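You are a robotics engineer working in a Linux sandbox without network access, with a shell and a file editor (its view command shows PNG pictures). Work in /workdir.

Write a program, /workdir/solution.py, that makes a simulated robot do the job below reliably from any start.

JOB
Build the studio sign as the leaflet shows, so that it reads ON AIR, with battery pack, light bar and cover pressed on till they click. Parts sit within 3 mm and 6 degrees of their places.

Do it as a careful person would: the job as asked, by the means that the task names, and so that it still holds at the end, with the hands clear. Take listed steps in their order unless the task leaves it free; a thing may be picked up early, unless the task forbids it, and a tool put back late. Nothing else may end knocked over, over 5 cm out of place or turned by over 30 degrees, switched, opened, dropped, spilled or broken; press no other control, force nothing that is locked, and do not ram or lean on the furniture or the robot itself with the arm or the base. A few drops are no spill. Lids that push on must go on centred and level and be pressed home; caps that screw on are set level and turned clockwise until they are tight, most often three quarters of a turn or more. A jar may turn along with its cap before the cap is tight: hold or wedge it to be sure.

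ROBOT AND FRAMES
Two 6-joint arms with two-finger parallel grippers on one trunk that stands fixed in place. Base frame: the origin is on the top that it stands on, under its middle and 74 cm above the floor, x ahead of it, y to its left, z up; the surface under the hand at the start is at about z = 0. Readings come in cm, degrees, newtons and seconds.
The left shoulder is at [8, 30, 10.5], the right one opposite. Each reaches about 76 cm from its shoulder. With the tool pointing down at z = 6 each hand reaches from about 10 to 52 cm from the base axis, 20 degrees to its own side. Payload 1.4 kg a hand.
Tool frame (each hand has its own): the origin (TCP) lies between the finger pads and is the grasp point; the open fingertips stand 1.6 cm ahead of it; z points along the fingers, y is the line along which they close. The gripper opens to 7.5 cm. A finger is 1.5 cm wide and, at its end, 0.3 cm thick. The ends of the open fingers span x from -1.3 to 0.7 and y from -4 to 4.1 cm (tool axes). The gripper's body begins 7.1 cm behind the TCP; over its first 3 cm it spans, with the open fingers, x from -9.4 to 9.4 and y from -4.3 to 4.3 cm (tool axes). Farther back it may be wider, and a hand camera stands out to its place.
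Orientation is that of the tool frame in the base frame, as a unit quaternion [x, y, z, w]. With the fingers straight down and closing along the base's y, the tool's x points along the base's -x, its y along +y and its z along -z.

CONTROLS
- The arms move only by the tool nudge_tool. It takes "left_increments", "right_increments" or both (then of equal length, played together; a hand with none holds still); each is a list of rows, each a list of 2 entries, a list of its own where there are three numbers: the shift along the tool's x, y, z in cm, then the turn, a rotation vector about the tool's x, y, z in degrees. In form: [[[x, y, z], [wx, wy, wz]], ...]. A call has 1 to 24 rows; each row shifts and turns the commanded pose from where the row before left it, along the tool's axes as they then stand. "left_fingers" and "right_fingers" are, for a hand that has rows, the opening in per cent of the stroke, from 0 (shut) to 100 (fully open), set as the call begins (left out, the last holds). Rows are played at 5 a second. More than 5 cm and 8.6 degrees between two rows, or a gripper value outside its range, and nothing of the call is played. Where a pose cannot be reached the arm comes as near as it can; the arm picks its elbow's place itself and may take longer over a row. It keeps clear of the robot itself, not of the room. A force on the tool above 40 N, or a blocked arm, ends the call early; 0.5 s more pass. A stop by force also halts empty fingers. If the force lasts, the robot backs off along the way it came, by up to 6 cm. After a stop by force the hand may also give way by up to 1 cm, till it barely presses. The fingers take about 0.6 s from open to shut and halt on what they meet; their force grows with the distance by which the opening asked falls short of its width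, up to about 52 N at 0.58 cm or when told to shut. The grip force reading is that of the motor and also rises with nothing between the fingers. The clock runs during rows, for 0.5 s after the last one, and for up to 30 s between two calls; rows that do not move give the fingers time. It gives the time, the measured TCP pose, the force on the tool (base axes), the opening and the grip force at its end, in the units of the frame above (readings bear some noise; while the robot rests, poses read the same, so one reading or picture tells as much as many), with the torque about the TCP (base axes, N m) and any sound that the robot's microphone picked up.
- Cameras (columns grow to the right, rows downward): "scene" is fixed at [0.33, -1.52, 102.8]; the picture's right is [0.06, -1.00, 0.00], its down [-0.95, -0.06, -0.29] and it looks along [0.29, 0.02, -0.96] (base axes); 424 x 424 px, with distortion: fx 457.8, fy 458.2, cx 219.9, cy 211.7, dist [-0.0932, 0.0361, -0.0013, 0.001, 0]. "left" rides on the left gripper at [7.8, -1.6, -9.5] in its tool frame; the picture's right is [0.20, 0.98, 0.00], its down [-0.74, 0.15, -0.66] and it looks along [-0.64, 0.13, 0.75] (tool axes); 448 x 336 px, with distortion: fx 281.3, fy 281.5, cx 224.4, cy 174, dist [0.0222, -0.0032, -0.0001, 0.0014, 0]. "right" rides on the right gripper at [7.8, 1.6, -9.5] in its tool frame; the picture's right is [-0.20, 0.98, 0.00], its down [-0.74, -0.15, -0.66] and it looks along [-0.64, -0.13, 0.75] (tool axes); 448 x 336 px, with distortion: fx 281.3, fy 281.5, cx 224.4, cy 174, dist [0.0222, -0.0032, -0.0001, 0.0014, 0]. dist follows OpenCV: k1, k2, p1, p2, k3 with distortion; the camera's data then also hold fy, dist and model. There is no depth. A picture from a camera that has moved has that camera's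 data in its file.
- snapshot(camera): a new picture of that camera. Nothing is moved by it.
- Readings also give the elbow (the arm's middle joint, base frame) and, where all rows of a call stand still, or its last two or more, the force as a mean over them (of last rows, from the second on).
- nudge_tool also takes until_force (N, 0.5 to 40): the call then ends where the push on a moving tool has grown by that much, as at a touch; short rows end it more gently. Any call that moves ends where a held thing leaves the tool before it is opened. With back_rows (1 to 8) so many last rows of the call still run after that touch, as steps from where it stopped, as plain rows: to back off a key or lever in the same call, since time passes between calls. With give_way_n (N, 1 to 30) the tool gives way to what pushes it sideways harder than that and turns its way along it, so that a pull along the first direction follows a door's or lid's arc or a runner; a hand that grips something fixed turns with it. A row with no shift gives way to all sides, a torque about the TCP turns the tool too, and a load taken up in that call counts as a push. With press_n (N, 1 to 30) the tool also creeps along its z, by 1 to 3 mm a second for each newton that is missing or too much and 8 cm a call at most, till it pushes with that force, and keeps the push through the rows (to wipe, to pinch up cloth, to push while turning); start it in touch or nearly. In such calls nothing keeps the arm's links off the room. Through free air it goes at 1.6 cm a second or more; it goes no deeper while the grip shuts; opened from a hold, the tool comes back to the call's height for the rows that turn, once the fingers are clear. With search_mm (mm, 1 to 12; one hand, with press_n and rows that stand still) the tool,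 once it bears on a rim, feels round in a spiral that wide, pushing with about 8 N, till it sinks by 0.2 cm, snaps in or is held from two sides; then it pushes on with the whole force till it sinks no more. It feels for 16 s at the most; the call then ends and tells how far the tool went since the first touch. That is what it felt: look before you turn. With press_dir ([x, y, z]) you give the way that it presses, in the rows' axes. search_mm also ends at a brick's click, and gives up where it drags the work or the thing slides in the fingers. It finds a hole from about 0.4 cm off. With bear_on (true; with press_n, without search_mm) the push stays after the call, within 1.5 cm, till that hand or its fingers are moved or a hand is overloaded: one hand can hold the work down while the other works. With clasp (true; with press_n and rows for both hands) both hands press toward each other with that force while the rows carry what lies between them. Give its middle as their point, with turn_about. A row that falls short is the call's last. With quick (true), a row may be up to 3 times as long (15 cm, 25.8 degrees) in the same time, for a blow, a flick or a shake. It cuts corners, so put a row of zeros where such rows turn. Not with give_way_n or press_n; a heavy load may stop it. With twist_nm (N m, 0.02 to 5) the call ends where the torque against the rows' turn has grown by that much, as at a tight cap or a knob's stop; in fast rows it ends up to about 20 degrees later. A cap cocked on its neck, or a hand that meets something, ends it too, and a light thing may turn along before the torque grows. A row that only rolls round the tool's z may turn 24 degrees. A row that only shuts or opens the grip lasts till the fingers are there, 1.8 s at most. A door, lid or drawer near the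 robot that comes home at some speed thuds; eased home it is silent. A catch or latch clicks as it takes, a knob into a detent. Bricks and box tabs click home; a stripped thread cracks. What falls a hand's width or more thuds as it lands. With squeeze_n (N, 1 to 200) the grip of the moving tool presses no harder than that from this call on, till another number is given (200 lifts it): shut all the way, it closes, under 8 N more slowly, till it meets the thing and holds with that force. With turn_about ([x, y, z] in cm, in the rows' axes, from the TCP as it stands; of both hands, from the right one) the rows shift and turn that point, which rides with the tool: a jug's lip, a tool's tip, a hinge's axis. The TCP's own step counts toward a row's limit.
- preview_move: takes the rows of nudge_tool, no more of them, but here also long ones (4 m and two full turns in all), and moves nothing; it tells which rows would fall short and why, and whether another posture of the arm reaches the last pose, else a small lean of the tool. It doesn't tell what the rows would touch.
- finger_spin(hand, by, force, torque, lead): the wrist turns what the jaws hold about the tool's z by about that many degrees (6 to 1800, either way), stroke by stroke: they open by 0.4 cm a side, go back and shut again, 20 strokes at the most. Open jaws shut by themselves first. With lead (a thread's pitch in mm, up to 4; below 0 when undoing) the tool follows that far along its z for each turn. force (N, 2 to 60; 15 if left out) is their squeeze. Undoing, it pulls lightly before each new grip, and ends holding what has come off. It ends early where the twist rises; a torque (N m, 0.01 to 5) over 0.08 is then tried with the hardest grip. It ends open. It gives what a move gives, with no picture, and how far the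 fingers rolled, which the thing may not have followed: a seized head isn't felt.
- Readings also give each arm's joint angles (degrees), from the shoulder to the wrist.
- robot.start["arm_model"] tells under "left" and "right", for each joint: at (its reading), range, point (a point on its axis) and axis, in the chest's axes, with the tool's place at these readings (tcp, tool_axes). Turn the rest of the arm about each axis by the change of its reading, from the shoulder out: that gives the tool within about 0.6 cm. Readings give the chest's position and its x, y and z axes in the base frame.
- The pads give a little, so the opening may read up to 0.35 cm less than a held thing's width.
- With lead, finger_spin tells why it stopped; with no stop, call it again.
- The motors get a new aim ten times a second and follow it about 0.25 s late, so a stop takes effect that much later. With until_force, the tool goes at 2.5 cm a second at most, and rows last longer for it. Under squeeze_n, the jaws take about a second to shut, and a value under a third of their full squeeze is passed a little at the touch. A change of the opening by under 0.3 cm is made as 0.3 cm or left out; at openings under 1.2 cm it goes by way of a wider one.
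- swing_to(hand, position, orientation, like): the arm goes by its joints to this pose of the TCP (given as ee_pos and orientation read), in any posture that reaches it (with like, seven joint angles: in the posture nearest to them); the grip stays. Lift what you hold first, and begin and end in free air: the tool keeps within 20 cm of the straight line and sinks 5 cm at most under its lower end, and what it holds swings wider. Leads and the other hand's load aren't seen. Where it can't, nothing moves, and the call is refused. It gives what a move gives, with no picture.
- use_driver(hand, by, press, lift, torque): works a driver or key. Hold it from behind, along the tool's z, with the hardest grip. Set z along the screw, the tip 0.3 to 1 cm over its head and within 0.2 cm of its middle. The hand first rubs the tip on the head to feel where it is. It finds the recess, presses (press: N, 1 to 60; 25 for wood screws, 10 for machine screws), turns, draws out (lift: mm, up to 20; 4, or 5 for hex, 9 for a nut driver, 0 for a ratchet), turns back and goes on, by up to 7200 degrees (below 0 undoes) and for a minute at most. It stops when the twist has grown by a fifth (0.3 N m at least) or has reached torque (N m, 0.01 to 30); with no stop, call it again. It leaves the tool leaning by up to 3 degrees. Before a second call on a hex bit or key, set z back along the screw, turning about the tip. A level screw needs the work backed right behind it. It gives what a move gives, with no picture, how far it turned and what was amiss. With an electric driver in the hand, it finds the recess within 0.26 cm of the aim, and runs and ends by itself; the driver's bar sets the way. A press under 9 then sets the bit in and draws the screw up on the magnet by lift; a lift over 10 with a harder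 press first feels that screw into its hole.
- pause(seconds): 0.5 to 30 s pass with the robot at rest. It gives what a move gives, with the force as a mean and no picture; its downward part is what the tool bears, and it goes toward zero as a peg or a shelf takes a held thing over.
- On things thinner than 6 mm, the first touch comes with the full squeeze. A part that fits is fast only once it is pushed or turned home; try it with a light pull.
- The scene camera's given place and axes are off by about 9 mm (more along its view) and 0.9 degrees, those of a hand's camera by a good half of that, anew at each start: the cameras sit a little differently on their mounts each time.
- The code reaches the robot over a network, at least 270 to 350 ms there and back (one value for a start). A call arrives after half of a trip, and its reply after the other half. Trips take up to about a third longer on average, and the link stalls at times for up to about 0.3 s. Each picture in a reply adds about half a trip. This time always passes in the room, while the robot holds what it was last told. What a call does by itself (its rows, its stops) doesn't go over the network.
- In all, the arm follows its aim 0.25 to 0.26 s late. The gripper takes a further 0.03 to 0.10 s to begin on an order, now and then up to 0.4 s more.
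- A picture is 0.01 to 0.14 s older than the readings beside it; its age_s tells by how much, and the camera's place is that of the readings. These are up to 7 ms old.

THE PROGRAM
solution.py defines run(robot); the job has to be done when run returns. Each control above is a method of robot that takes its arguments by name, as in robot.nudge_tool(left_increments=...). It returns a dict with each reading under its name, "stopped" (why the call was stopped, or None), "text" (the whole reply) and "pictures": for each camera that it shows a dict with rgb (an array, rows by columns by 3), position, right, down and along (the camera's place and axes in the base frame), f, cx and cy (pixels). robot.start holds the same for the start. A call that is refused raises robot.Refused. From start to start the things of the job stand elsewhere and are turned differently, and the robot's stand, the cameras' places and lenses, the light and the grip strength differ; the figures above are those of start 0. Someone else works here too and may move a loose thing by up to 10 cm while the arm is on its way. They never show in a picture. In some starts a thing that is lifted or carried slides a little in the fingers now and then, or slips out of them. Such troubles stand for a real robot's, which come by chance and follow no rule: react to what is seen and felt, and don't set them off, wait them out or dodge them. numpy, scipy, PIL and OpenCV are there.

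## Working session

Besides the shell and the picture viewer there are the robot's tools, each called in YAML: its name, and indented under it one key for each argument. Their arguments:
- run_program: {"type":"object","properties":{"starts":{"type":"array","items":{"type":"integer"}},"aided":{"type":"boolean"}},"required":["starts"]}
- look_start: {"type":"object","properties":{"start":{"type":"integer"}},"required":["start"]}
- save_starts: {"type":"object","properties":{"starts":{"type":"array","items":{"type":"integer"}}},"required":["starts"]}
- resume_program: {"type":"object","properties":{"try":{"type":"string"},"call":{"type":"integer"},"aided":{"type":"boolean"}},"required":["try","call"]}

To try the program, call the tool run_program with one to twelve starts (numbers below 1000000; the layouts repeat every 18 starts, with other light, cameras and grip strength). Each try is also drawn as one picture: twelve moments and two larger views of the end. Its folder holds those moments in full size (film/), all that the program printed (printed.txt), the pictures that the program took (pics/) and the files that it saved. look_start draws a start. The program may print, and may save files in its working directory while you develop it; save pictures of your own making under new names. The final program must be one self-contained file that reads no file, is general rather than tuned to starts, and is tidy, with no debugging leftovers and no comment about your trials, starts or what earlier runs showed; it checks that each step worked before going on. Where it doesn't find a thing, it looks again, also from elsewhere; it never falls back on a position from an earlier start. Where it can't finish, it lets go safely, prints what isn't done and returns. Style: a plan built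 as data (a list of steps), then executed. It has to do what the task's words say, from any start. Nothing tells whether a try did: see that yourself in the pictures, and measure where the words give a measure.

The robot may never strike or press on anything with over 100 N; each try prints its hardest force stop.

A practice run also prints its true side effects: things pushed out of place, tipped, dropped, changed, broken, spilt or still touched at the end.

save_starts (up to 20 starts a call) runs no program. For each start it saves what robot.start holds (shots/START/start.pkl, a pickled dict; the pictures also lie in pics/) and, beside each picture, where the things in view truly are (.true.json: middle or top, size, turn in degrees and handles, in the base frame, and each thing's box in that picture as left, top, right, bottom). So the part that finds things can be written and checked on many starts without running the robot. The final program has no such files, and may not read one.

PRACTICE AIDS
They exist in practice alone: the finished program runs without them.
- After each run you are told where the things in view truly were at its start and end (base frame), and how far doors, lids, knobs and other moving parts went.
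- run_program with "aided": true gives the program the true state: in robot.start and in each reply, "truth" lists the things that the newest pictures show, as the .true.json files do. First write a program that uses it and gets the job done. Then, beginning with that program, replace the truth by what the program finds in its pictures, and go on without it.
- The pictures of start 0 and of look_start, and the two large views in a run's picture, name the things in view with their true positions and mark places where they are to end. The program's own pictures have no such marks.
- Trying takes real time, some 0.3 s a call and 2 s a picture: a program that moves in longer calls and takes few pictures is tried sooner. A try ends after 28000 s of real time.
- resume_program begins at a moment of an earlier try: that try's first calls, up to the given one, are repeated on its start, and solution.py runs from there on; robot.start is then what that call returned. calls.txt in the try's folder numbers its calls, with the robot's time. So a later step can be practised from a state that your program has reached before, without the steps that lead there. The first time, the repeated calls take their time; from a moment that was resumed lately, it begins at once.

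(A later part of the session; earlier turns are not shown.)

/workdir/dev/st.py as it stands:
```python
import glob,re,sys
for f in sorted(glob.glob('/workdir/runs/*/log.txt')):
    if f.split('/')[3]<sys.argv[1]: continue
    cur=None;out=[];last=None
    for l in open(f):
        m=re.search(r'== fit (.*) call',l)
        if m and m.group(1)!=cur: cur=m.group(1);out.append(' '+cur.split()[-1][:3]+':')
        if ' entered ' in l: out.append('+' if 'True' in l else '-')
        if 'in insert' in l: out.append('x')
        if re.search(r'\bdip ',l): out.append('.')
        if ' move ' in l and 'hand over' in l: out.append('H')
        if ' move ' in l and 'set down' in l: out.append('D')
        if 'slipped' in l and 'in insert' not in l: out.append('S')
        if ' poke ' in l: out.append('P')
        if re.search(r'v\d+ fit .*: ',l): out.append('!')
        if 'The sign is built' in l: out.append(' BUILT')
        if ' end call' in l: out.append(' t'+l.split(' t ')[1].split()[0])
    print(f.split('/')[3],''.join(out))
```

run_program:
  starts: [400,401,402,403,404,405,406,407,408,409,410,411]
  aided: false

```text
start 400: the program ran to its end; ended at 1163 s after 531 calls; force stops 0; side effects: none; picture: runs/056_start400/film.png
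truly, at the start (base frame, cm): o-shaped letter middle [17.5, -6.5, 0.6], turned 136.0 degrees; n-shaped letter middle [49.5, 19.6, 3.5], turned -39.0 degrees; a-shaped letter middle [40.1, 9.8, 3.5], turned 175.0 degrees; i-shaped letter middle [44.8, 8.4, 3.5], turned -85.0 degrees; r-shaped letter middle [21.2, 10.7, 3.5], turned 46.0 degrees; red panel middle [35.5, -32.3, 4.9], turned 0.0 degrees; light bar middle [42.3, -20.3, 1.3], turned 108.0 degrees; battery pack middle [43.1, -7.5, 2.0], turned 10.0 degrees; sign cover middle [35.5, -43.5, 1.9], turned 0.0 degrees; field recorder middle [48.0, 28.5, 3.1], turned -90.0 degrees; blue lead middle [33.4, 39.5, 0.3]; headphone amp middle [48.0, 41.5, 3.7], turned -90.0 degrees; blue work board middle [35.5, -14.0, 1.3], turned -90.0 degrees; purple lead middle [25.5, 39.5, 0.3]; sign plinth middle [29.1, -14.0, 6.1], turned -90.0 degrees; studio sign leaflet middle [61.2, -14.1, 13.3], turned -90.0 degrees
truly, at the end (base frame, cm): o-shaped letter middle [25.4, -5.3, 5.1], turned -90.0 degrees; n-shaped letter middle [25.4, -9.1, 5.1], turned -90.0 degrees; a-shaped letter middle [25.5, -15.1, 5.1], turned -90.0 degrees; i-shaped letter middle [25.4, -18.9, 5.1], turned -90.0 degrees; r-shaped letter middle [25.4, -22.7, 5.1], turned -90.0 degrees; red panel middle [27.2, -14.0, 6.5], turned 90.0 degrees; battery pack middle [32.1, -14.0, 3.6], turned 90.0 degrees; sign cover middle [27.2, -14.0, 11.3], turned 90.0 degrees; purple plug middle [23.4, 53.4, 0.6], turned 0.0 degrees; purple plug middle [27.6, 53.4, 0.6], turned 0.0 degrees; purple lead middle [25.5, 39.5, 0.3]; blue plug middle [31.4, 54.5, 0.7], turned 0.0 degrees; blue plug middle [35.6, 54.5, 0.7], turned 0.0 degrees; blue lead middle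 [33.4, 39.5, 0.3]; purple t-shirt middle [36.3, -61.2, 4.4], its own corners (two of the hem, then the upper outer ends) [[35.5, -51.8, 0.3], [38.1, -62.2, 0.2], [23.4, -53.1, 1.2], [42.2, -54.3, 0.1]], the middle of its top edge [33.1, -72.2, 0.5], 12% lying open; headphone amp middle [48.0, 41.5, 3.7], turned -90.0 degrees
fit light bar: the light bar is not as it was
fit light bar: the fingers missed the light bar
fit letter N: the letter N is not in its place
fit letter A: a straight move is out of reach
The sign is built.

start 401: the program ran to its end; ended at 849 s after 404 calls; force stops 0; side effects: none; picture: runs/056_start401/film.png
truly, at the start (base frame, cm): o-shaped letter middle [14.3, 15.2, 2.9], turned -79.0 degrees; n-shaped letter middle [35.5, 18.0, 3.5], turned -90.0 degrees; a-shaped letter middle [48.0, 28.9, 3.5], turned -61.0 degrees; i-shaped letter middle [39.2, 18.2, 3.5], turned 77.0 degrees; r-shaped letter middle [30.9, 26.3, 3.5], turned 77.0 degrees; red panel middle [35.5, -22.3, 4.9], turned 0.0 degrees; light bar middle [39.5, 0.0, 1.7], turned -90.0 degrees; battery pack middle [46.3, 5.8, 2.0], turned 175.0 degrees; sign cover middle [35.5, -33.5, 1.9], turned 0.0 degrees; field recorder middle [48.0, 38.5, 3.1], turned -90.0 degrees; purple t-shirt middle [36.3, -51.2, 4.4], its own corners (two of the hem, then the upper outer ends) [[35.5, -41.8, 0.3], [38.1, -52.2, 0.2], [23.4, -43.1, 1.2], [42.2, -44.3, 0.1]], the middle of its top edge [33.1, -62.2, 0.5], 12% lying open; blue lead middle [33.4, 49.5, 0.3]; headphone amp middle [48.0, 51.5, 3.7], turned -90.0 degrees; purple lead middle [25.5, 49.5, 0.3]; blue work board middle [35.5, -4.0, 1.3], turned -90.0 degrees; sign plinth middle [29.1,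 -4.0, 6.1], turned -90.0 degrees
truly, at the end (base frame, cm): o-shaped letter middle [25.4, 4.7, 5.1], turned -90.0 degrees; n-shaped letter middle [25.4, 0.9, 5.1], turned -90.0 degrees; a-shaped letter middle [25.4, -5.1, 5.1], turned -90.0 degrees; i-shaped letter middle [25.5, -8.9, 5.1], turned 90.0 degrees; r-shaped letter middle [25.4, -12.7, 5.1], turned -90.0 degrees; red panel middle [27.2, -4.0, 6.5], turned 90.0 degrees; battery pack middle [32.1, -4.0, 3.6], turned -91.0 degrees; sign cover middle [27.2, -4.0, 11.3], turned 90.0 degrees; purple lead middle [25.5, 49.5, 0.3]; purple plug middle [23.4, 63.4, 0.6], turned 0.0 degrees; purple t-shirt middle [36.3, -51.2, 4.4], its own corners (two of the hem, then the upper outer ends) [[35.5, -41.8, 0.3], [38.1, -52.2, 0.2], [23.4, -43.1, 1.2], [42.2, -44.3, 0.1]], the middle of its top edge [33.1, -62.2, 0.5], 12% lying open; blue lead middle [33.4, 49.5, 0.3]; headphone amp middle [48.0, 51.5, 3.7], turned -90.0 degrees
The sign is built.

start 402: the program ran to its end; ended at 1508 s after 656 calls; force stops 0; side effects: none; picture: runs/056_start402/film.png
truly, at the start (base frame, cm): o-shaped letter middle [32.4, -6.3, 3.5], turned 153.0 degrees; n-shaped letter middle [41.0, 4.5, 3.5], turned -99.0 degrees; a-shaped letter middle [48.2, 3.0, 3.5], turned 33.0 degrees; i-shaped letter middle [35.5, 7.0, 3.5], turned -90.0 degrees; r-shaped letter middle [12.3, 5.6, 2.9], turned 94.0 degrees; red panel middle [35.5, -42.3, 4.9], turned 0.0 degrees; light bar middle [45.1, -16.9, 1.3], turned 110.0 degrees; battery pack middle [42.7, -36.9, 2.0], turned 78.0 degrees; sign cover middle [35.5, -53.5, 1.9], turned 0.0 degrees; headphone amp middle [48.0, 31.5, 3.7], turned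 -90.0 degrees; blue lead middle [33.4, 29.5, 0.3]; blue work board middle [35.5, -24.0, 1.3], turned -90.0 degrees; sign plinth middle [29.1, -24.0, 6.1], turned -90.0 degrees; field recorder middle [48.0, 18.5, 3.1], turned -90.0 degrees; purple lead middle [25.5, 29.5, 0.3]; blue plug middle [35.6, 44.5, 0.7], turned 0.0 degrees
truly, at the end (base frame, cm): o-shaped letter middle [25.4, -15.3, 5.1], turned -90.0 degrees; n-shaped letter middle [25.4, -19.1, 5.1], turned -90.0 degrees; a-shaped letter middle [25.4, -25.1, 5.1], turned 90.0 degrees; i-shaped letter middle [25.4, -28.8, 5.1], turned -91.0 degrees; r-shaped letter middle [25.4, -32.7, 5.1], turned -90.0 degrees; red panel middle [27.2, -24.0, 6.5], turned 90.0 degrees; battery pack middle [32.1, -24.0, 3.6], turned -91.0 degrees; sign cover middle [27.2, -24.0, 11.3], turned 90.0 degrees; purple plug middle [23.4, 43.4, 0.6], turned 0.0 degrees; yellow plug middle [27.6, 58.3, 0.6], turned -180.0 degrees; purple plug middle [27.6, 43.4, 0.6], turned 0.0 degrees; red plug middle [31.4, 57.5, 0.7], turned 180.0 degrees; blue plug middle [31.4, 44.5, 0.7], turned 0.0 degrees; red plug middle [35.6, 57.5, 0.7], turned -180.0 degrees; blue plug middle [35.6, 44.5, 0.7], turned 0.0 degrees; purple lead middle [25.5, 29.5, 0.3]
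find letter R: the letter R is nowhere to be seen
find letter R: the letter R is nowhere to be seen
fit letter R: the letter R is nowhere to be seen
The sign is built.

start 403: the program ran to its end; ended at 996 s after 463 calls; force stops 0; side effects: none; picture: runs/056_start403/film.png
truly, at the start (base frame, cm): o-shaped letter middle [18.0, -3.5, 2.9], turned -59.0 degrees; n-shaped letter middle [35.5, 13.0, 3.5], turned -90.0 degrees; a-shaped letter middle [53.2, 21.0, 0.6], turned -137.0 degrees; i-shaped letter middle [39.1, 21.2, 3.5], turned 7.0 degrees; r-shaped letter middle [17.6, 14.2, 2.9], turned -144.0 degrees; red panel middle [35.5, -27.3, 4.9], turned 0.0 degrees; light bar middle [43.1, -3.9, 1.3], turned -102.0 degrees; battery pack middle [45.5, -17.8, 2.0], turned 166.0 degrees; sign cover middle [35.5, -38.5, 1.9], turned 0.0 degrees; field recorder middle [48.0, 33.5, 3.1], turned -90.0 degrees; blue lead middle [33.4, 44.5, 0.3]; headphone amp middle [48.0, 46.5, 3.7], turned -90.0 degrees; purple lead middle [25.5, 44.5, 0.3]; blue work board middle [35.5, -9.0, 1.3], turned -90.0 degrees; sign plinth middle [29.1, -9.0, 6.1], turned -90.0 degrees; purple t-shirt middle [36.3, -56.2, 4.4], its own corners (two of the hem, then the upper outer ends) [[35.5, -46.8, 0.3], [38.1, -57.2, 0.2], [23.4, -48.1, 1.2], [42.2, -49.3, 0.1]], the middle of its top edge [33.1, -67.2, 0.5], 12% lying open
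truly, at the end (base frame, cm): o-shaped letter middle [25.5, -0.3, 5.1], turned -90.0 degrees; n-shaped letter middle [25.5, -4.2, 5.1], turned -90.0 degrees; a-shaped letter middle [25.5, -10.1, 5.1], turned -90.0 degrees; i-shaped letter middle [25.4, -13.9, 5.1], turned -91.0 degrees; r-shaped letter middle [25.5, -17.8, 5.1], turned -90.0 degrees; red panel middle [27.2, -9.1, 6.5], turned 90.0 degrees; battery pack middle [32.1, -9.0, 3.6], turned 90.0 degrees; sign cover middle [27.2, -9.0, 11.3], turned 90.0 degrees; purple plug middle [23.4, 58.4, 0.6], turned 0.0 degrees; purple lead middle [25.5, 44.5, 0.3]; purple plug middle [27.6, 58.4, 0.6], turned 0.0 degrees; blue plug middle [31.4, 59.5, 0.7], turned 0.0 degrees; purple t-shirt middle [36.3, -56.2, 4.4], its own corners (two of the hem, then the upper outer ends) [[35.5, -46.8, 0.3], [38.1, -57.2, 0.2], [23.4, -48.1, 1.2], [42.2, -49.3, 0.1]], the middle of its top edge [33.1, -67.2, 0.5], 12% lying open; blue lead middle [33.4, 44.5, 0.3]; blue plug middle [35.6, 59.5, 0.7], turned 0.0 degrees; headphone amp middle [48.0, 46.5, 3.7], turned -90.0 degrees
The sign is built.

start 404: the program ran to its end; ended at 1005 s after 458 calls; force stops 0; side effects: none; picture: runs/056_start404/film.png
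truly, at the start (base frame, cm): o-shaped letter middle [17.2, -15.0, 2.9], turned 64.0 degrees; n-shaped letter middle [40.6, -0.8, 3.5], turned 158.0 degrees; a-shaped letter middle [43.4, 7.2, 3.5], turned 135.0 degrees; i-shaped letter middle [49.6, 7.9, 3.5], turned 78.0 degrees; r-shaped letter middle [8.0, 5.3, 2.9], turned -160.0 degrees; red panel middle [35.5, -42.3, 4.9], turned 0.0 degrees; light bar middle [44.4, -17.8, 1.3], turned 100.0 degrees; battery pack middle [46.6, -31.4, 2.0], turned -8.0 degrees; sign cover middle [35.5, -53.5, 1.9], turned 0.0 degrees; headphone amp middle [48.0, 31.5, 3.7], turned -90.0 degrees; blue lead middle [33.4, 29.5, 0.3]; blue work board middle [35.5, -24.0, 1.3], turned -90.0 degrees; sign plinth middle [29.1, -24.0, 6.1], turned -90.0 degrees; field recorder middle [48.0, 18.5, 3.1], turned -90.0 degrees; purple lead middle [25.5, 29.5, 0.3]; blue plug middle [35.6, 44.5, 0.7], turned 0.0 degrees
truly, at the end (base frame, cm): o-shaped letter middle [25.4, -15.2, 5.1], turned -90.0 degrees; n-shaped letter middle [25.4, -19.0, 5.1], turned -90.0 degrees; a-shaped letter middle [25.5, -25.0, 5.1], turned 90.0 degrees; i-shaped letter middle [25.4, -28.9, 5.1], turned 90.0 degrees; r-shaped letter middle [25.4, -32.7, 5.1], turned -90.0 degrees; red panel middle [27.2, -23.9, 6.5], turned 90.0 degrees; battery pack middle [32.1, -24.0, 3.6], turned 91.0 degrees; sign cover middle [27.2, -24.0, 11.3], turned 90.0 degrees; purple plug middle [23.4, 43.4, 0.6], turned 0.0 degrees; purple plug middle [27.6, 43.4, 0.6], turned 0.0 degrees; blue plug middle [31.4, 44.5, 0.7], turned 0.0 degrees; blue plug middle [35.6, 44.5, 0.7], turned 0.0 degrees; purple lead middle [25.5, 29.5, 0.3]; purple t-shirt middle [36.3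, -71.2, 4.4], its own corners (two of the hem, then the upper outer ends) [[35.5, -61.8, 0.3], [38.1, -72.2, 0.2], [23.4, -63.1, 1.2], [42.2, -64.3, 0.1]], the middle of its top edge [33.1, -82.2, 0.5], 12% lying open; blue lead middle [33.4, 29.5, 0.3]; sign plinth middle [29.2, -24.0, 6.1], turned -90.0 degrees
The sign is built.

start 405: the program ran to its end; ended at 919 s after 427 calls; force stops 0; side effects: none; picture: runs/056_start405/film.png
truly, at the start (base frame, cm): o-shaped letter middle [17.5, 2.9, 2.9], turned 101.0 degrees; n-shaped letter middle [35.5, 18.0, 3.5], turned -90.0 degrees; a-shaped letter middle [55.4, 26.5, 1.1], turned -3.0 degrees; i-shaped letter middle [39.3, 24.8, 3.5], turned -62.0 degrees; r-shaped letter middle [18.5, 16.4, 0.9], turned 147.0 degrees; red panel middle [35.5, -22.3, 4.9], turned 0.0 degrees; light bar middle [42.6, 3.1, 1.3], turned 77.0 degrees; battery pack middle [43.6, -12.7, 2.0], turned -64.0 degrees; sign cover middle [35.5, -33.5, 1.9], turned 0.0 degrees; field recorder middle [48.0, 38.5, 3.1], turned -90.0 degrees; purple t-shirt middle [36.3, -51.2, 4.4], its own corners (two of the hem, then the upper outer ends) [[35.5, -41.8, 0.3], [38.1, -52.2, 0.2], [23.4, -43.1, 1.2], [42.2, -44.3, 0.1]], the middle of its top edge [33.1, -62.2, 0.5], 12% lying open; blue lead middle [33.4, 49.5, 0.3]; headphone amp middle [48.0, 51.5, 3.7], turned -90.0 degrees; purple lead middle [25.5, 49.5, 0.3]; blue work board middle [35.5, -4.0, 1.3], turned -90.0 degrees; sign plinth middle [29.1, -4.0, 6.1], turned -90.0 degrees
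truly, at the end (base frame, cm): o-shaped letter middle [25.4, 4.7, 5.1], turned 89.0 degrees; n-shaped letter middle [25.5, 0.9, 5.1], turned -90.0 degrees; a-shaped letter middle [25.4, -5.1, 5.1], turned -89.0 degrees; i-shaped letter middle [25.4, -8.9, 5.1], turned -90.0 degrees; r-shaped letter middle [25.4, -12.7, 5.1], turned -90.0 degrees; red panel middle [27.3, -4.0, 6.5], turned 90.0 degrees; battery pack middle [32.1, -4.0, 3.6], turned -90.0 degrees; sign cover middle [27.2, -4.0, 11.3], turned 90.0 degrees; purple lead middle [25.5, 49.5, 0.3]; purple t-shirt middle [36.3, -51.2, 4.4], its own corners (two of the hem, then the upper outer ends) [[35.5, -41.8, 0.3], [38.1, -52.2, 0.2], [23.4, -43.1, 1.2], [42.2, -44.3, 0.1]], the middle of its top edge [33.1, -62.2, 0.5], 12% lying open; blue lead middle [33.4, 49.5, 0.3]; headphone amp middle [48.0, 51.5, 3.7], turned -90.0 degrees
recheck letter N: no way to take the letter N to its place
recheck letter N: no way to take the letter N to its place
Not done: the letter N is not in place

start 406: the program ran to its end; ended at 1091 s after 527 calls; force stops 0; side effects: none; picture: runs/056_start406/film.png
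truly, at the start (base frame, cm): o-shaped letter middle [31.3, 8.3, 3.5], turned 38.0 degrees; n-shaped letter middle [43.7, 22.3, 3.5], turned -25.0 degrees; a-shaped letter middle [55.5, 21.5, 0.6], turned 84.0 degrees; i-shaped letter middle [48.7, 24.2, 3.5], turned -68.0 degrees; r-shaped letter middle [18.4, 23.8, 2.9], turned -83.0 degrees; red panel middle [35.5, -27.3, 4.9], turned 0.0 degrees; light bar middle [41.1, -1.0, 1.3], turned 69.0 degrees; battery pack middle [48.7, -16.6, 2.0], turned -1.0 degrees; sign cover middle [35.5, -38.5, 1.9], turned 0.0 degrees; field recorder middle [48.0, 33.5, 3.1], turned -90.0 degrees; blue lead middle [33.4, 44.5, 0.3]; headphone amp middle [48.0, 46.5, 3.7], turned -90.0 degrees; purple lead middle [25.5, 44.5, 0.3]; blue work board middle [35.5, -9.0, 1.3], turned -90.0 degrees; sign plinth middle [29.1, -9.0, 6.1], turned -90.0 degrees; purple t-shirt middle [36.3, -56.2, 4.4], its own corners (two of the hem, then the upper outer ends) [[35.5, -46.8, 0.3], [38.1, -57.2, 0.2], [23.4, -48.1, 1.2], [42.2, -49.3, 0.1]], the middle of its top edge [33.1, -67.2, 0.5], 12% lying open
truly, at the end (base frame, cm): o-shaped letter middle [25.4, -0.3, 5.1], turned -90.0 degrees; n-shaped letter middle [25.4, -4.1, 5.1], turned -90.0 degrees; a-shaped letter middle [25.4, -10.1, 5.1], turned -90.0 degrees; i-shaped letter middle [25.4, -13.9, 5.1], turned -90.0 degrees; r-shaped letter middle [25.4, -17.7, 5.1], turned -90.0 degrees; red panel middle [27.2, -8.9, 6.5], turned 90.0 degrees; battery pack middle [32.1, -9.0, 3.6], turned 90.0 degrees; sign cover middle [27.2, -9.0, 11.3], turned 90.0 degrees; purple plug middle [23.4, 58.4, 0.6], turned 0.0 degrees; purple lead middle [25.5, 44.5, 0.3]; purple plug middle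 [27.6, 58.4, 0.6], turned 0.0 degrees; blue plug middle [31.4, 59.5, 0.7], turned 0.0 degrees; blue lead middle [33.4, 44.5, 0.3]; purple t-shirt middle [36.3, -56.2, 4.4], its own corners (two of the hem, then the upper outer ends) [[35.5, -46.8, 0.3], [38.1, -57.2, 0.2], [23.4, -48.1, 1.2], [42.2, -49.3, 0.1]], the middle of its top edge [33.1, -67.2, 0.5], 12% lying open; blue plug middle [35.6, 59.5, 0.7], turned 0.0 degrees; yellow plug middle [27.6, 73.3, 0.6], turned -180.0 degrees
fit battery pack: the battery pack slipped out of the right hand
fit letter N: the letter N is not in its place
fit red panel: the red panel did not go into its place
The sign is built.

start 407: the program ran to its end; ended at 879 s after 399 calls; force stops 0; side effects: none; picture: runs/056_start407/film.png
truly, at the start (base frame, cm): o-shaped letter middle [28.6, -6.1, 3.5], turned -147.0 degrees; n-shaped letter middle [49.8, 9.7, 3.5], turned 9.0 degrees; a-shaped letter middle [39.9, 2.3, 3.5], turned 45.0 degrees; i-shaped letter middle [49.7, 4.3, 3.5], turned -128.0 degrees; r-shaped letter middle [13.1, 5.4, 2.9], turned -36.0 degrees; red panel middle [35.5, -42.3, 4.9], turned 0.0 degrees; light bar middle [40.4, -27.9, 1.3], turned -101.0 degrees; battery pack middle [46.3, -24.7, 2.0], turned -81.0 degrees; sign cover middle [35.5, -53.5, 1.9], turned 0.0 degrees; headphone amp middle [48.0, 31.5, 3.7], turned -90.0 degrees; blue lead middle [33.4, 29.5, 0.3]; blue work board middle [35.5, -24.0, 1.3], turned -90.0 degrees; sign plinth middle [29.1, -24.0, 6.1], turned -90.0 degrees; field recorder middle [48.0, 18.5, 3.1], turned -90.0 degrees; purple lead middle [25.5, 29.5, 0.3]; blue plug middle [35.6, 44.5, 0.7], turned 0.0 degrees
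truly, at the end (base frame, cm): o-shaped letter middle [25.4, -15.3, 5.1], turned -89.0 degrees; n-shaped letter middle [25.4, -19.0, 5.1], turned -90.0 degrees; a-shaped letter middle [25.4, -25.1, 5.1], turned 90.0 degrees; i-shaped letter middle [25.4, -28.9, 5.1], turned -90.0 degrees; r-shaped letter middle [25.4, -32.7, 5.1], turned -90.0 degrees; red panel middle [27.2, -23.9, 6.5], turned 90.0 degrees; battery pack middle [32.1, -24.0, 3.6], turned -90.0 degrees; sign cover middle [27.2, -24.0, 11.3], turned 90.0 degrees; purple plug middle [23.4, 43.4, 0.6], turned 0.0 degrees; purple plug middle [27.6, 43.4, 0.6], turned 0.0 degrees; blue plug middle [31.4, 44.5, 0.7], turned 0.0 degrees; red plug middle [31.4, 57.5, 0.7], turned 180.0 degrees; red plug middle [35.6, 57.5, 0.7], turned -180.0 degrees; blue plug middle [35.6, 44.5, 0.7], turned 0.0 degrees; purple lead middle [25.5, 29.5, 0.3]; purple t-shirt middle [36.3, -71.2, 4.4], its own corners (two of the hem, then the upper outer ends) [[35.5, -61.8, 0.3], [38.1, -72.2, 0.2], [23.4, -63.1, 1.2], [42.2, -64.3, 0.1]], the middle of its top edge [33.1, -82.2, 0.5], 12% lying open
The sign is built.

start 408: the program ran to its end; ended at 1088 s after 478 calls; force stops 0; side effects: none; picture: runs/056_start408/film.png
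truly, at the start (base frame, cm): o-shaped letter middle [24.5, 23.0, 3.5], turned 42.0 degrees; n-shaped letter middle [53.4, 33.4, 0.6], turned -76.0 degrees; a-shaped letter middle [44.3, 39.5, 3.5], turned 162.0 degrees; i-shaped letter middle [39.7, 28.5, 3.5], turned -40.0 degrees; r-shaped letter middle [13.7, 45.8, 2.9], turned 130.0 degrees; red panel middle [35.5, -12.3, 4.9], turned 0.0 degrees; light bar middle [44.8, 1.1, 1.3], turned 98.0 degrees; battery pack middle [36.9, -16.8, 2.0], turned -138.0 degrees; sign cover middle [35.5, -23.5, 1.9], turned 0.0 degrees; purple t-shirt middle [36.2, -41.2, 4.3], its own corners (two of the hem, then the upper outer ends) [[35.5, -31.8, 0.3], [38.1, -42.2, 0.2], [23.3, -33.2, 1.2], [42.2, -34.3, 0.1]], the middle of its top edge [33.1, -52.2, 0.5], 12% lying open; field recorder middle [48.0, 48.5, 3.1], turned -90.0 degrees; blue work board middle [35.5, 6.0, 1.3], turned -90.0 degrees; sign plinth middle [29.1, 6.0, 6.1], turned -90.0 degrees; studio sign leaflet middle [61.0, 6.0, 13.3], turned -90.0 degrees; blue lead middle [33.4, 59.5, 0.3]; headphone amp middle [48.0, 61.5, 3.7], turned -90.0 degrees
truly, at the end (base frame, cm): o-shaped letter middle [25.4, 14.7, 5.1], turned -90.0 degrees; n-shaped letter middle [25.4, 10.9, 5.1], turned -90.0 degrees; a-shaped letter middle [25.4, 4.9, 5.1], turned 90.0 degrees; i-shaped letter middle [25.4, 1.1, 5.1], turned -89.0 degrees; r-shaped letter middle [25.5, -2.7, 5.1], turned -90.0 degrees; red panel middle [27.2, 5.9, 6.5], turned 90.0 degrees; battery pack middle [32.1, 6.0, 3.6], turned 90.0 degrees; sign cover middle [27.2, 6.0, 11.3], turned 90.0 degrees; purple lead middle [25.5, 59.5, 0.3]; blue lead middle [33.4, 59.5, 0.3]; purple t-shirt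 middle [36.2, -41.2, 4.3], its own corners (two of the hem, then the upper outer ends) [[35.5, -31.8, 0.3], [38.1, -42.2, 0.2], [23.3, -33.2, 1.2], [42.2, -34.3, 0.1]], the middle of its top edge [33.1, -52.2, 0.5], 12% lying open; purple plug middle [23.4, 73.4, 0.6], turned 0.0 degrees; purple plug middle [27.6, 73.4, 0.6], turned 0.0 degrees; blue plug middle [31.4, 74.5, 0.7], turned 0.0 degrees; blue plug middle [35.6, 74.5, 0.7], turned 0.0 degrees; field recorder middle [48.0, 48.5, 3.1], turned -90.0 degrees
The sign is built.

start 409: the program ran to its end; ended at 1060 s after 483 calls; force stops 0; side effects: none; picture: runs/056_start409/film.png
truly, at the start (base frame, cm): o-shaped letter middle [30.6, 18.7, 3.5], turned 38.0 degrees; n-shaped letter middle [48.3, 29.3, 3.5], turned 148.0 degrees; a-shaped letter middle [47.2, 21.7, 3.5], turned 59.0 degrees; i-shaped letter middle [39.2, 30.3, 3.5], turned -55.0 degrees; r-shaped letter middle [26.1, 33.9, 2.9], turned 144.0 degrees; red panel middle [35.5, -22.3, 4.9], turned 0.0 degrees; light bar middle [45.6, -0.5, 1.3], turned -90.0 degrees; battery pack middle [39.5, -6.2, 2.0], turned -73.0 degrees; sign cover middle [35.5, -33.5, 1.9], turned 0.0 degrees; field recorder middle [48.0, 38.5, 3.1], turned -90.0 degrees; purple t-shirt middle [36.3, -51.2, 4.4], its own corners (two of the hem, then the upper outer ends) [[35.5, -41.8, 0.3], [38.1, -52.2, 0.2], [23.4, -43.1, 1.2], [42.2, -44.3, 0.1]], the middle of its top edge [33.1, -62.2, 0.5], 12% lying open; blue lead middle [33.4, 49.5, 0.3]; headphone amp middle [48.0, 51.5, 3.7], turned -90.0 degrees; purple lead middle [25.5, 49.5, 0.3]; blue work board middle [35.5, -4.0, 1.3], turned -90.0 degrees; sign plinth middle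 [29.1, -4.0, 6.1], turned -90.0 degrees
truly, at the end (base frame, cm): o-shaped letter middle [25.4, 4.7, 5.1], turned -90.0 degrees; n-shaped letter middle [25.4, 0.9, 5.1], turned -90.0 degrees; a-shaped letter middle [25.4, -5.1, 5.1], turned -90.0 degrees; i-shaped letter middle [25.4, -8.9, 5.1], turned -90.0 degrees; r-shaped letter middle [25.4, -12.7, 5.1], turned -90.0 degrees; red panel middle [27.2, -4.1, 6.5], turned 90.0 degrees; battery pack middle [32.1, -4.0, 3.6], turned -90.0 degrees; sign cover middle [27.2, -4.0, 11.3], turned 90.0 degrees; purple lead middle [25.5, 49.5, 0.3]; purple plug middle [23.4, 63.4, 0.6], turned 0.0 degrees; purple plug middle [27.6, 63.4, 0.6], turned 0.0 degrees; purple t-shirt middle [36.3, -51.2, 4.4], its own corners (two of the hem, then the upper outer ends) [[35.5, -41.8, 0.3], [38.1, -52.2, 0.2], [23.4, -43.1, 1.2], [42.2, -44.3, 0.1]], the middle of its top edge [33.1, -62.2, 0.5], 12% lying open; blue plug middle [31.4, 64.5, 0.7], turned 0.0 degrees; blue lead middle [33.4, 49.5, 0.3]; yellow plug middle [23.4, 78.3, 0.6], turned 180.0 degrees; blue plug middle [35.6, 64.5, 0.7], turned 0.0 degrees
fit light bar: the light bar slipped out of the left hand
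The sign is built.

start 410: the program ran to its end; ended at 1199 s after 535 calls; force stops 0; side effects: none; picture: runs/056_start410/film.png
truly, at the start (base frame, cm): o-shaped letter middle [13.3, -6.1, 0.9], turned -42.0 degrees; n-shaped letter middle [48.6, 19.8, 0.6], turned -113.0 degrees; a-shaped letter middle [44.5, 15.2, 3.5], turned -167.0 degrees; i-shaped letter middle [32.0, 29.7, 0.6], turned 23.0 degrees; r-shaped letter middle [25.3, 22.8, 3.5], turned -153.0 degrees; red panel middle [30.5, -27.3, 4.9], turned 0.0 degrees; light bar middle [38.8, 2.8, 1.3], turned 109.0 degrees; battery pack middle [42.0, -11.5, 2.0], turned 146.0 degrees; sign cover middle [30.5, -38.5, 1.9], turned 0.0 degrees; field recorder middle [43.0, 33.5, 3.1], turned -90.0 degrees; headphone amp middle [43.0, 46.5, 3.7], turned -90.0 degrees; blue lead middle [28.4, 44.5, 0.3]; blue work board middle [30.5, -9.0, 1.3], turned -90.0 degrees; studio sign leaflet middle [56.0, -9.0, 13.3], turned -90.0 degrees; purple lead middle [20.5, 44.5, 0.3]; sign plinth middle [24.1, -9.0, 6.1], turned -90.0 degrees
truly, at the end (base frame, cm): o-shaped letter middle [20.5, -0.3, 5.1], turned -90.0 degrees; n-shaped letter middle [20.5, -4.1, 5.1], turned -90.0 degrees; a-shaped letter middle [20.4, -10.1, 5.1], turned 90.0 degrees; i-shaped letter middle [20.4, -13.9, 5.1], turned 91.0 degrees; r-shaped letter middle [20.4, -17.7, 5.1], turned -90.0 degrees; red panel middle [22.2, -9.1, 6.5], turned 90.0 degrees; battery pack middle [27.1, -9.0, 3.6], turned 91.0 degrees; sign cover middle [22.2, -9.0, 11.3], turned 90.0 degrees; purple lead middle [20.5, 44.5, 0.3]; blue lead middle [28.4, 44.5, 0.3]; purple t-shirt middle [31.3, -56.2, 4.4], its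 own corners (two of the hem, then the upper outer ends) [[30.5, -46.8, 0.3], [33.1, -57.2, 0.2], [18.4, -48.1, 1.2], [37.2, -49.3, 0.1]], the middle of its top edge [28.1, -67.2, 0.5], 12% lying open; headphone amp middle [43.0, 46.5, 3.7], turned -90.0 degrees; field recorder middle [43.0, 33.5, 3.1], turned -90.0 degrees
fit light bar: the light bar is not as it was
The sign is built.

start 411: the program ran to its end; ended at 1138 s after 519 calls; force stops 0; side effects: none; picture: runs/056_start411/film.png
truly, at the start (base frame, cm): o-shaped letter middle [17.5, 12.3, 3.5], turned -15.0 degrees; n-shaped letter middle [49.1, 23.4, 0.6], turned 106.0 degrees; a-shaped letter middle [33.5, 29.7, 0.6], turned 180.0 degrees; i-shaped letter middle [36.4, 17.0, 3.5], turned -3.0 degrees; r-shaped letter middle [24.8, 16.3, 3.5], turned 82.0 degrees; red panel middle [30.5, -27.3, 4.9], turned 0.0 degrees; light bar middle [41.5, -11.7, 1.3], turned -92.0 degrees; battery pack middle [35.0, -10.1, 2.0], turned -145.0 degrees; sign cover middle [30.5, -38.5, 1.9], turned 0.0 degrees; field recorder middle [43.0, 33.5, 3.1], turned -90.0 degrees; headphone amp middle [43.0, 46.5, 3.7], turned -90.0 degrees; blue lead middle [28.4, 44.5, 0.3]; studio sign leaflet middle [56.3, -11.5, 13.3], turned -89.0 degrees; blue work board middle [30.5, -9.0, 1.3], turned -90.0 degrees; purple lead middle [20.5, 44.5, 0.3]; sign plinth middle [24.1, -9.0, 6.1], turned -90.0 degrees
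truly, at the end (base frame, cm): o-shaped letter middle [20.4, -0.3, 5.1], turned -90.0 degrees; n-shaped letter middle [20.4, -4.1, 5.1], turned -90.0 degrees; a-shaped letter middle [20.4, -10.1, 5.1], turned -90.0 degrees; i-shaped letter middle [20.4, -13.9, 5.1], turned -90.0 degrees; r-shaped letter middle [20.4, -17.7, 5.1], turned -90.0 degrees; red panel middle [22.2, -9.0, 6.5], turned 90.0 degrees; battery pack middle [27.1, -9.0, 3.6], turned -90.0 degrees; sign cover middle [22.2, -9.0, 11.3], turned 90.0 degrees; purple lead middle [20.5, 44.5, 0.3]; purple plug middle [22.6, 58.4, 0.6], turned 0.0 degrees; blue plug middle [26.4, 59.5, 0.7], turned 0.0 degrees; purple t-shirt middle [31.3, -56.2, 4.4], its own corners (two of the hem, then the upper outer ends) [[30.5, -46.8, 0.3], [33.1, -57.2, 0.2], [18.4, -48.1, 1.2], [37.2, -49.3, 0.1]], the middle of its top edge [28.1, -67.2, 0.5], 12% lying open; blue lead middle [28.4, 44.5, 0.3]; blue plug middle [30.6, 59.5, 0.7], turned 0.0 degrees; headphone amp middle [43.0, 46.5, 3.7], turned -90.0 degrees; audio interface middle [43.0, 66.0, 3.9], turned -90.0 degrees
fit battery pack: the battery pack is not as it was
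fit light bar: the light bar sits too deep in the left hand
The sign is built.
```

```bash
cd /workdir; python3 dev/st.py 056 | cut -c1-260; grep -n "drag" runs/056_*/log.txt | cut -c1-200; grep -n -A60 "== fit red panel" runs/056_start405/log.txt | cut -c1-200 | grep -v "rub\|hover\|touch" | head -90
```

```text
056_start400  pac:..+ bar:!!H+ O:H.+ N:....+.+!H.+ R:D.+ I:.+ A:!...+ pan:+ cov:+ BUILT t1162.6
056_start401  pac:.+ bar:+P O:D.+ N:.+ R:D.+ I:..+ A:.+ pan:+ cov:+ BUILT t849.0
056_start402  pac:.+ bar:H-+P O:..+ N:.+ R:!D.+ I:.+ A:D.+ pan:+ cov:+ BUILT t1507.4
056_start403  pac:.+ bar:H+ O:.+ N:......+ R:D.+ I:.......+ A:HH......+ pan:+ cov:+ BUILT t996.0
056_start404  pac:.+ bar:H+ O:.+ N:.+ R:D...+ I:D..+ A:D........-.+ pan:+ cov:+ BUILT t1005.2
056_start405  pac:...+ bar:H+P O:.+ N:.+ R:H..+ I:.+ A:H.+ pan:+ cov:+ t919.0
056_start406  pac:S!.+ bar:H+ O:.+ N:....+.+!..+ R:D.+ I:..+ A:H..+ pan:---!+ cov:+ BUILT t1091.1
056_start407  pac:.+ bar:H+ O:D.+ N:.+ R:..+ I:D.+ A:.+ pan:+ cov:+ BUILT t878.7
056_start408  pac:D.+ bar:H+P O:.+ N:H.+ R:D.+ I:.+ A:.+ pan:+ cov:+ BUILT t1087.5
056_start409  pac:.+ bar:HS!H+P O:.+ N:D.+ R:D....+ I:.+ A:.......+ pan:+ cov:+ BUILT t1059.7
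056_start410  pac:...+ bar:!H-++ O:H...+ N:H..+ R:D.+ I:H..+ A:...+ pan:+ cov:+ BUILT t1198.5
056_start411  pac:!..+ bar:H++!D+P O:..+ N:H.+ R:D..+ I:...+ A:H.+ pan:+ cov:+ BUILT t1138.1
207:v083 == fit red panel call 314 t None cpu 80
208-v084  pick right seat 3.9 0.4 [ 0.5   0.   -0.87] 681.6
209-v085    sight 0.99 | panel up[ 0.01 -0.06  1.  ] m8.9 e0.66 c0.52 s0.34 [-0.03 -0.02 -0.08 -1.01  0.11  0.1 ] 
210-v085   closed 0.4 0.32 [-0.09 -0.1  -0.01  0.35 -0.42 -0.33]
211-v085  move right seat 2.7 [ 0.5   0.   -0.87] 697.7
212-v085   seat at call 322
213-v087   hold 0.77 0.65 fit 0.66 [-0.26 -0.04 -0.01 -0.23 -0.2  -0.61] 
214-v089   hold 0.75 0.63 fit 0.68 [ 0.    0.02  0.12 -0.22  0.49  0.44] 
227-v089   entered True 738.5 
228-v089    lower 5.5 6.02
229-v089    lower 3 3.17
230-v089    lower 1.5 1.93
231-v089    lower -0.3 0.43
232-v089    seat push 5 0.41
233-v089    seat push 9 0.18
234-v090   confirm left 0.72 | panel up[-0.  0.  1.] m21.9 e0.48 c0.77 s0.68 [ -0.    -0.03  -0.     0.11   0.37 179.89] apart 0.06 
235-v090 == fit cover call 357 t None cpu 86
236-v091  pick right seat 3.1 5.4 [ 0.26  0.   -0.97] 767.2
237-v092    sight 0.99 | cover up[-0.  0.  1.] m29.8 e0.94 c0.97 s0.37 [ 0.34 -0.02 -0.15  0.08  0.26 -0.13] 
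238-v092   closed 5.4 5.34 [ 0.06 -0.02  0.04  0.05  0.04 -0.23]
239-v092  move right seat 2.0 [ 0.26  0.   -0.97] 788.0
240-v092   seat at call 365
241-v094   hold 0.98 0.63 fit 0.82 [ 0.21 -0.01 -0.03 -0.62 -0.04  0.58] 
242-v096   hold 0.99 0.63 fit 0.81 [ 0.   -0.   -0.   -0.07  0.01  0.06] 
259-v096   entered True 839.5 
260-v096    press 15 False [-8.42  0.05 10.92] [1.9, 4.7, 16.9]
261-v096     ! 394  ['heard: snap']
262-v096    press 21 True [-8.47  0.06 10.75] [3.3, 2.4, 20.6]
263-v096 == latch cover call 397 t 849.2 cpu 90
264-v096 == turn_over cover call 397 t 849.2 cpu 90
265-v096 == fit cover call 397 t 849.2 cpu 90
266-v096 == latch cover call 397 t 849.2 cpu 90
267-v096 == recheck letter O call 397 t 849.2 cpu 90
```

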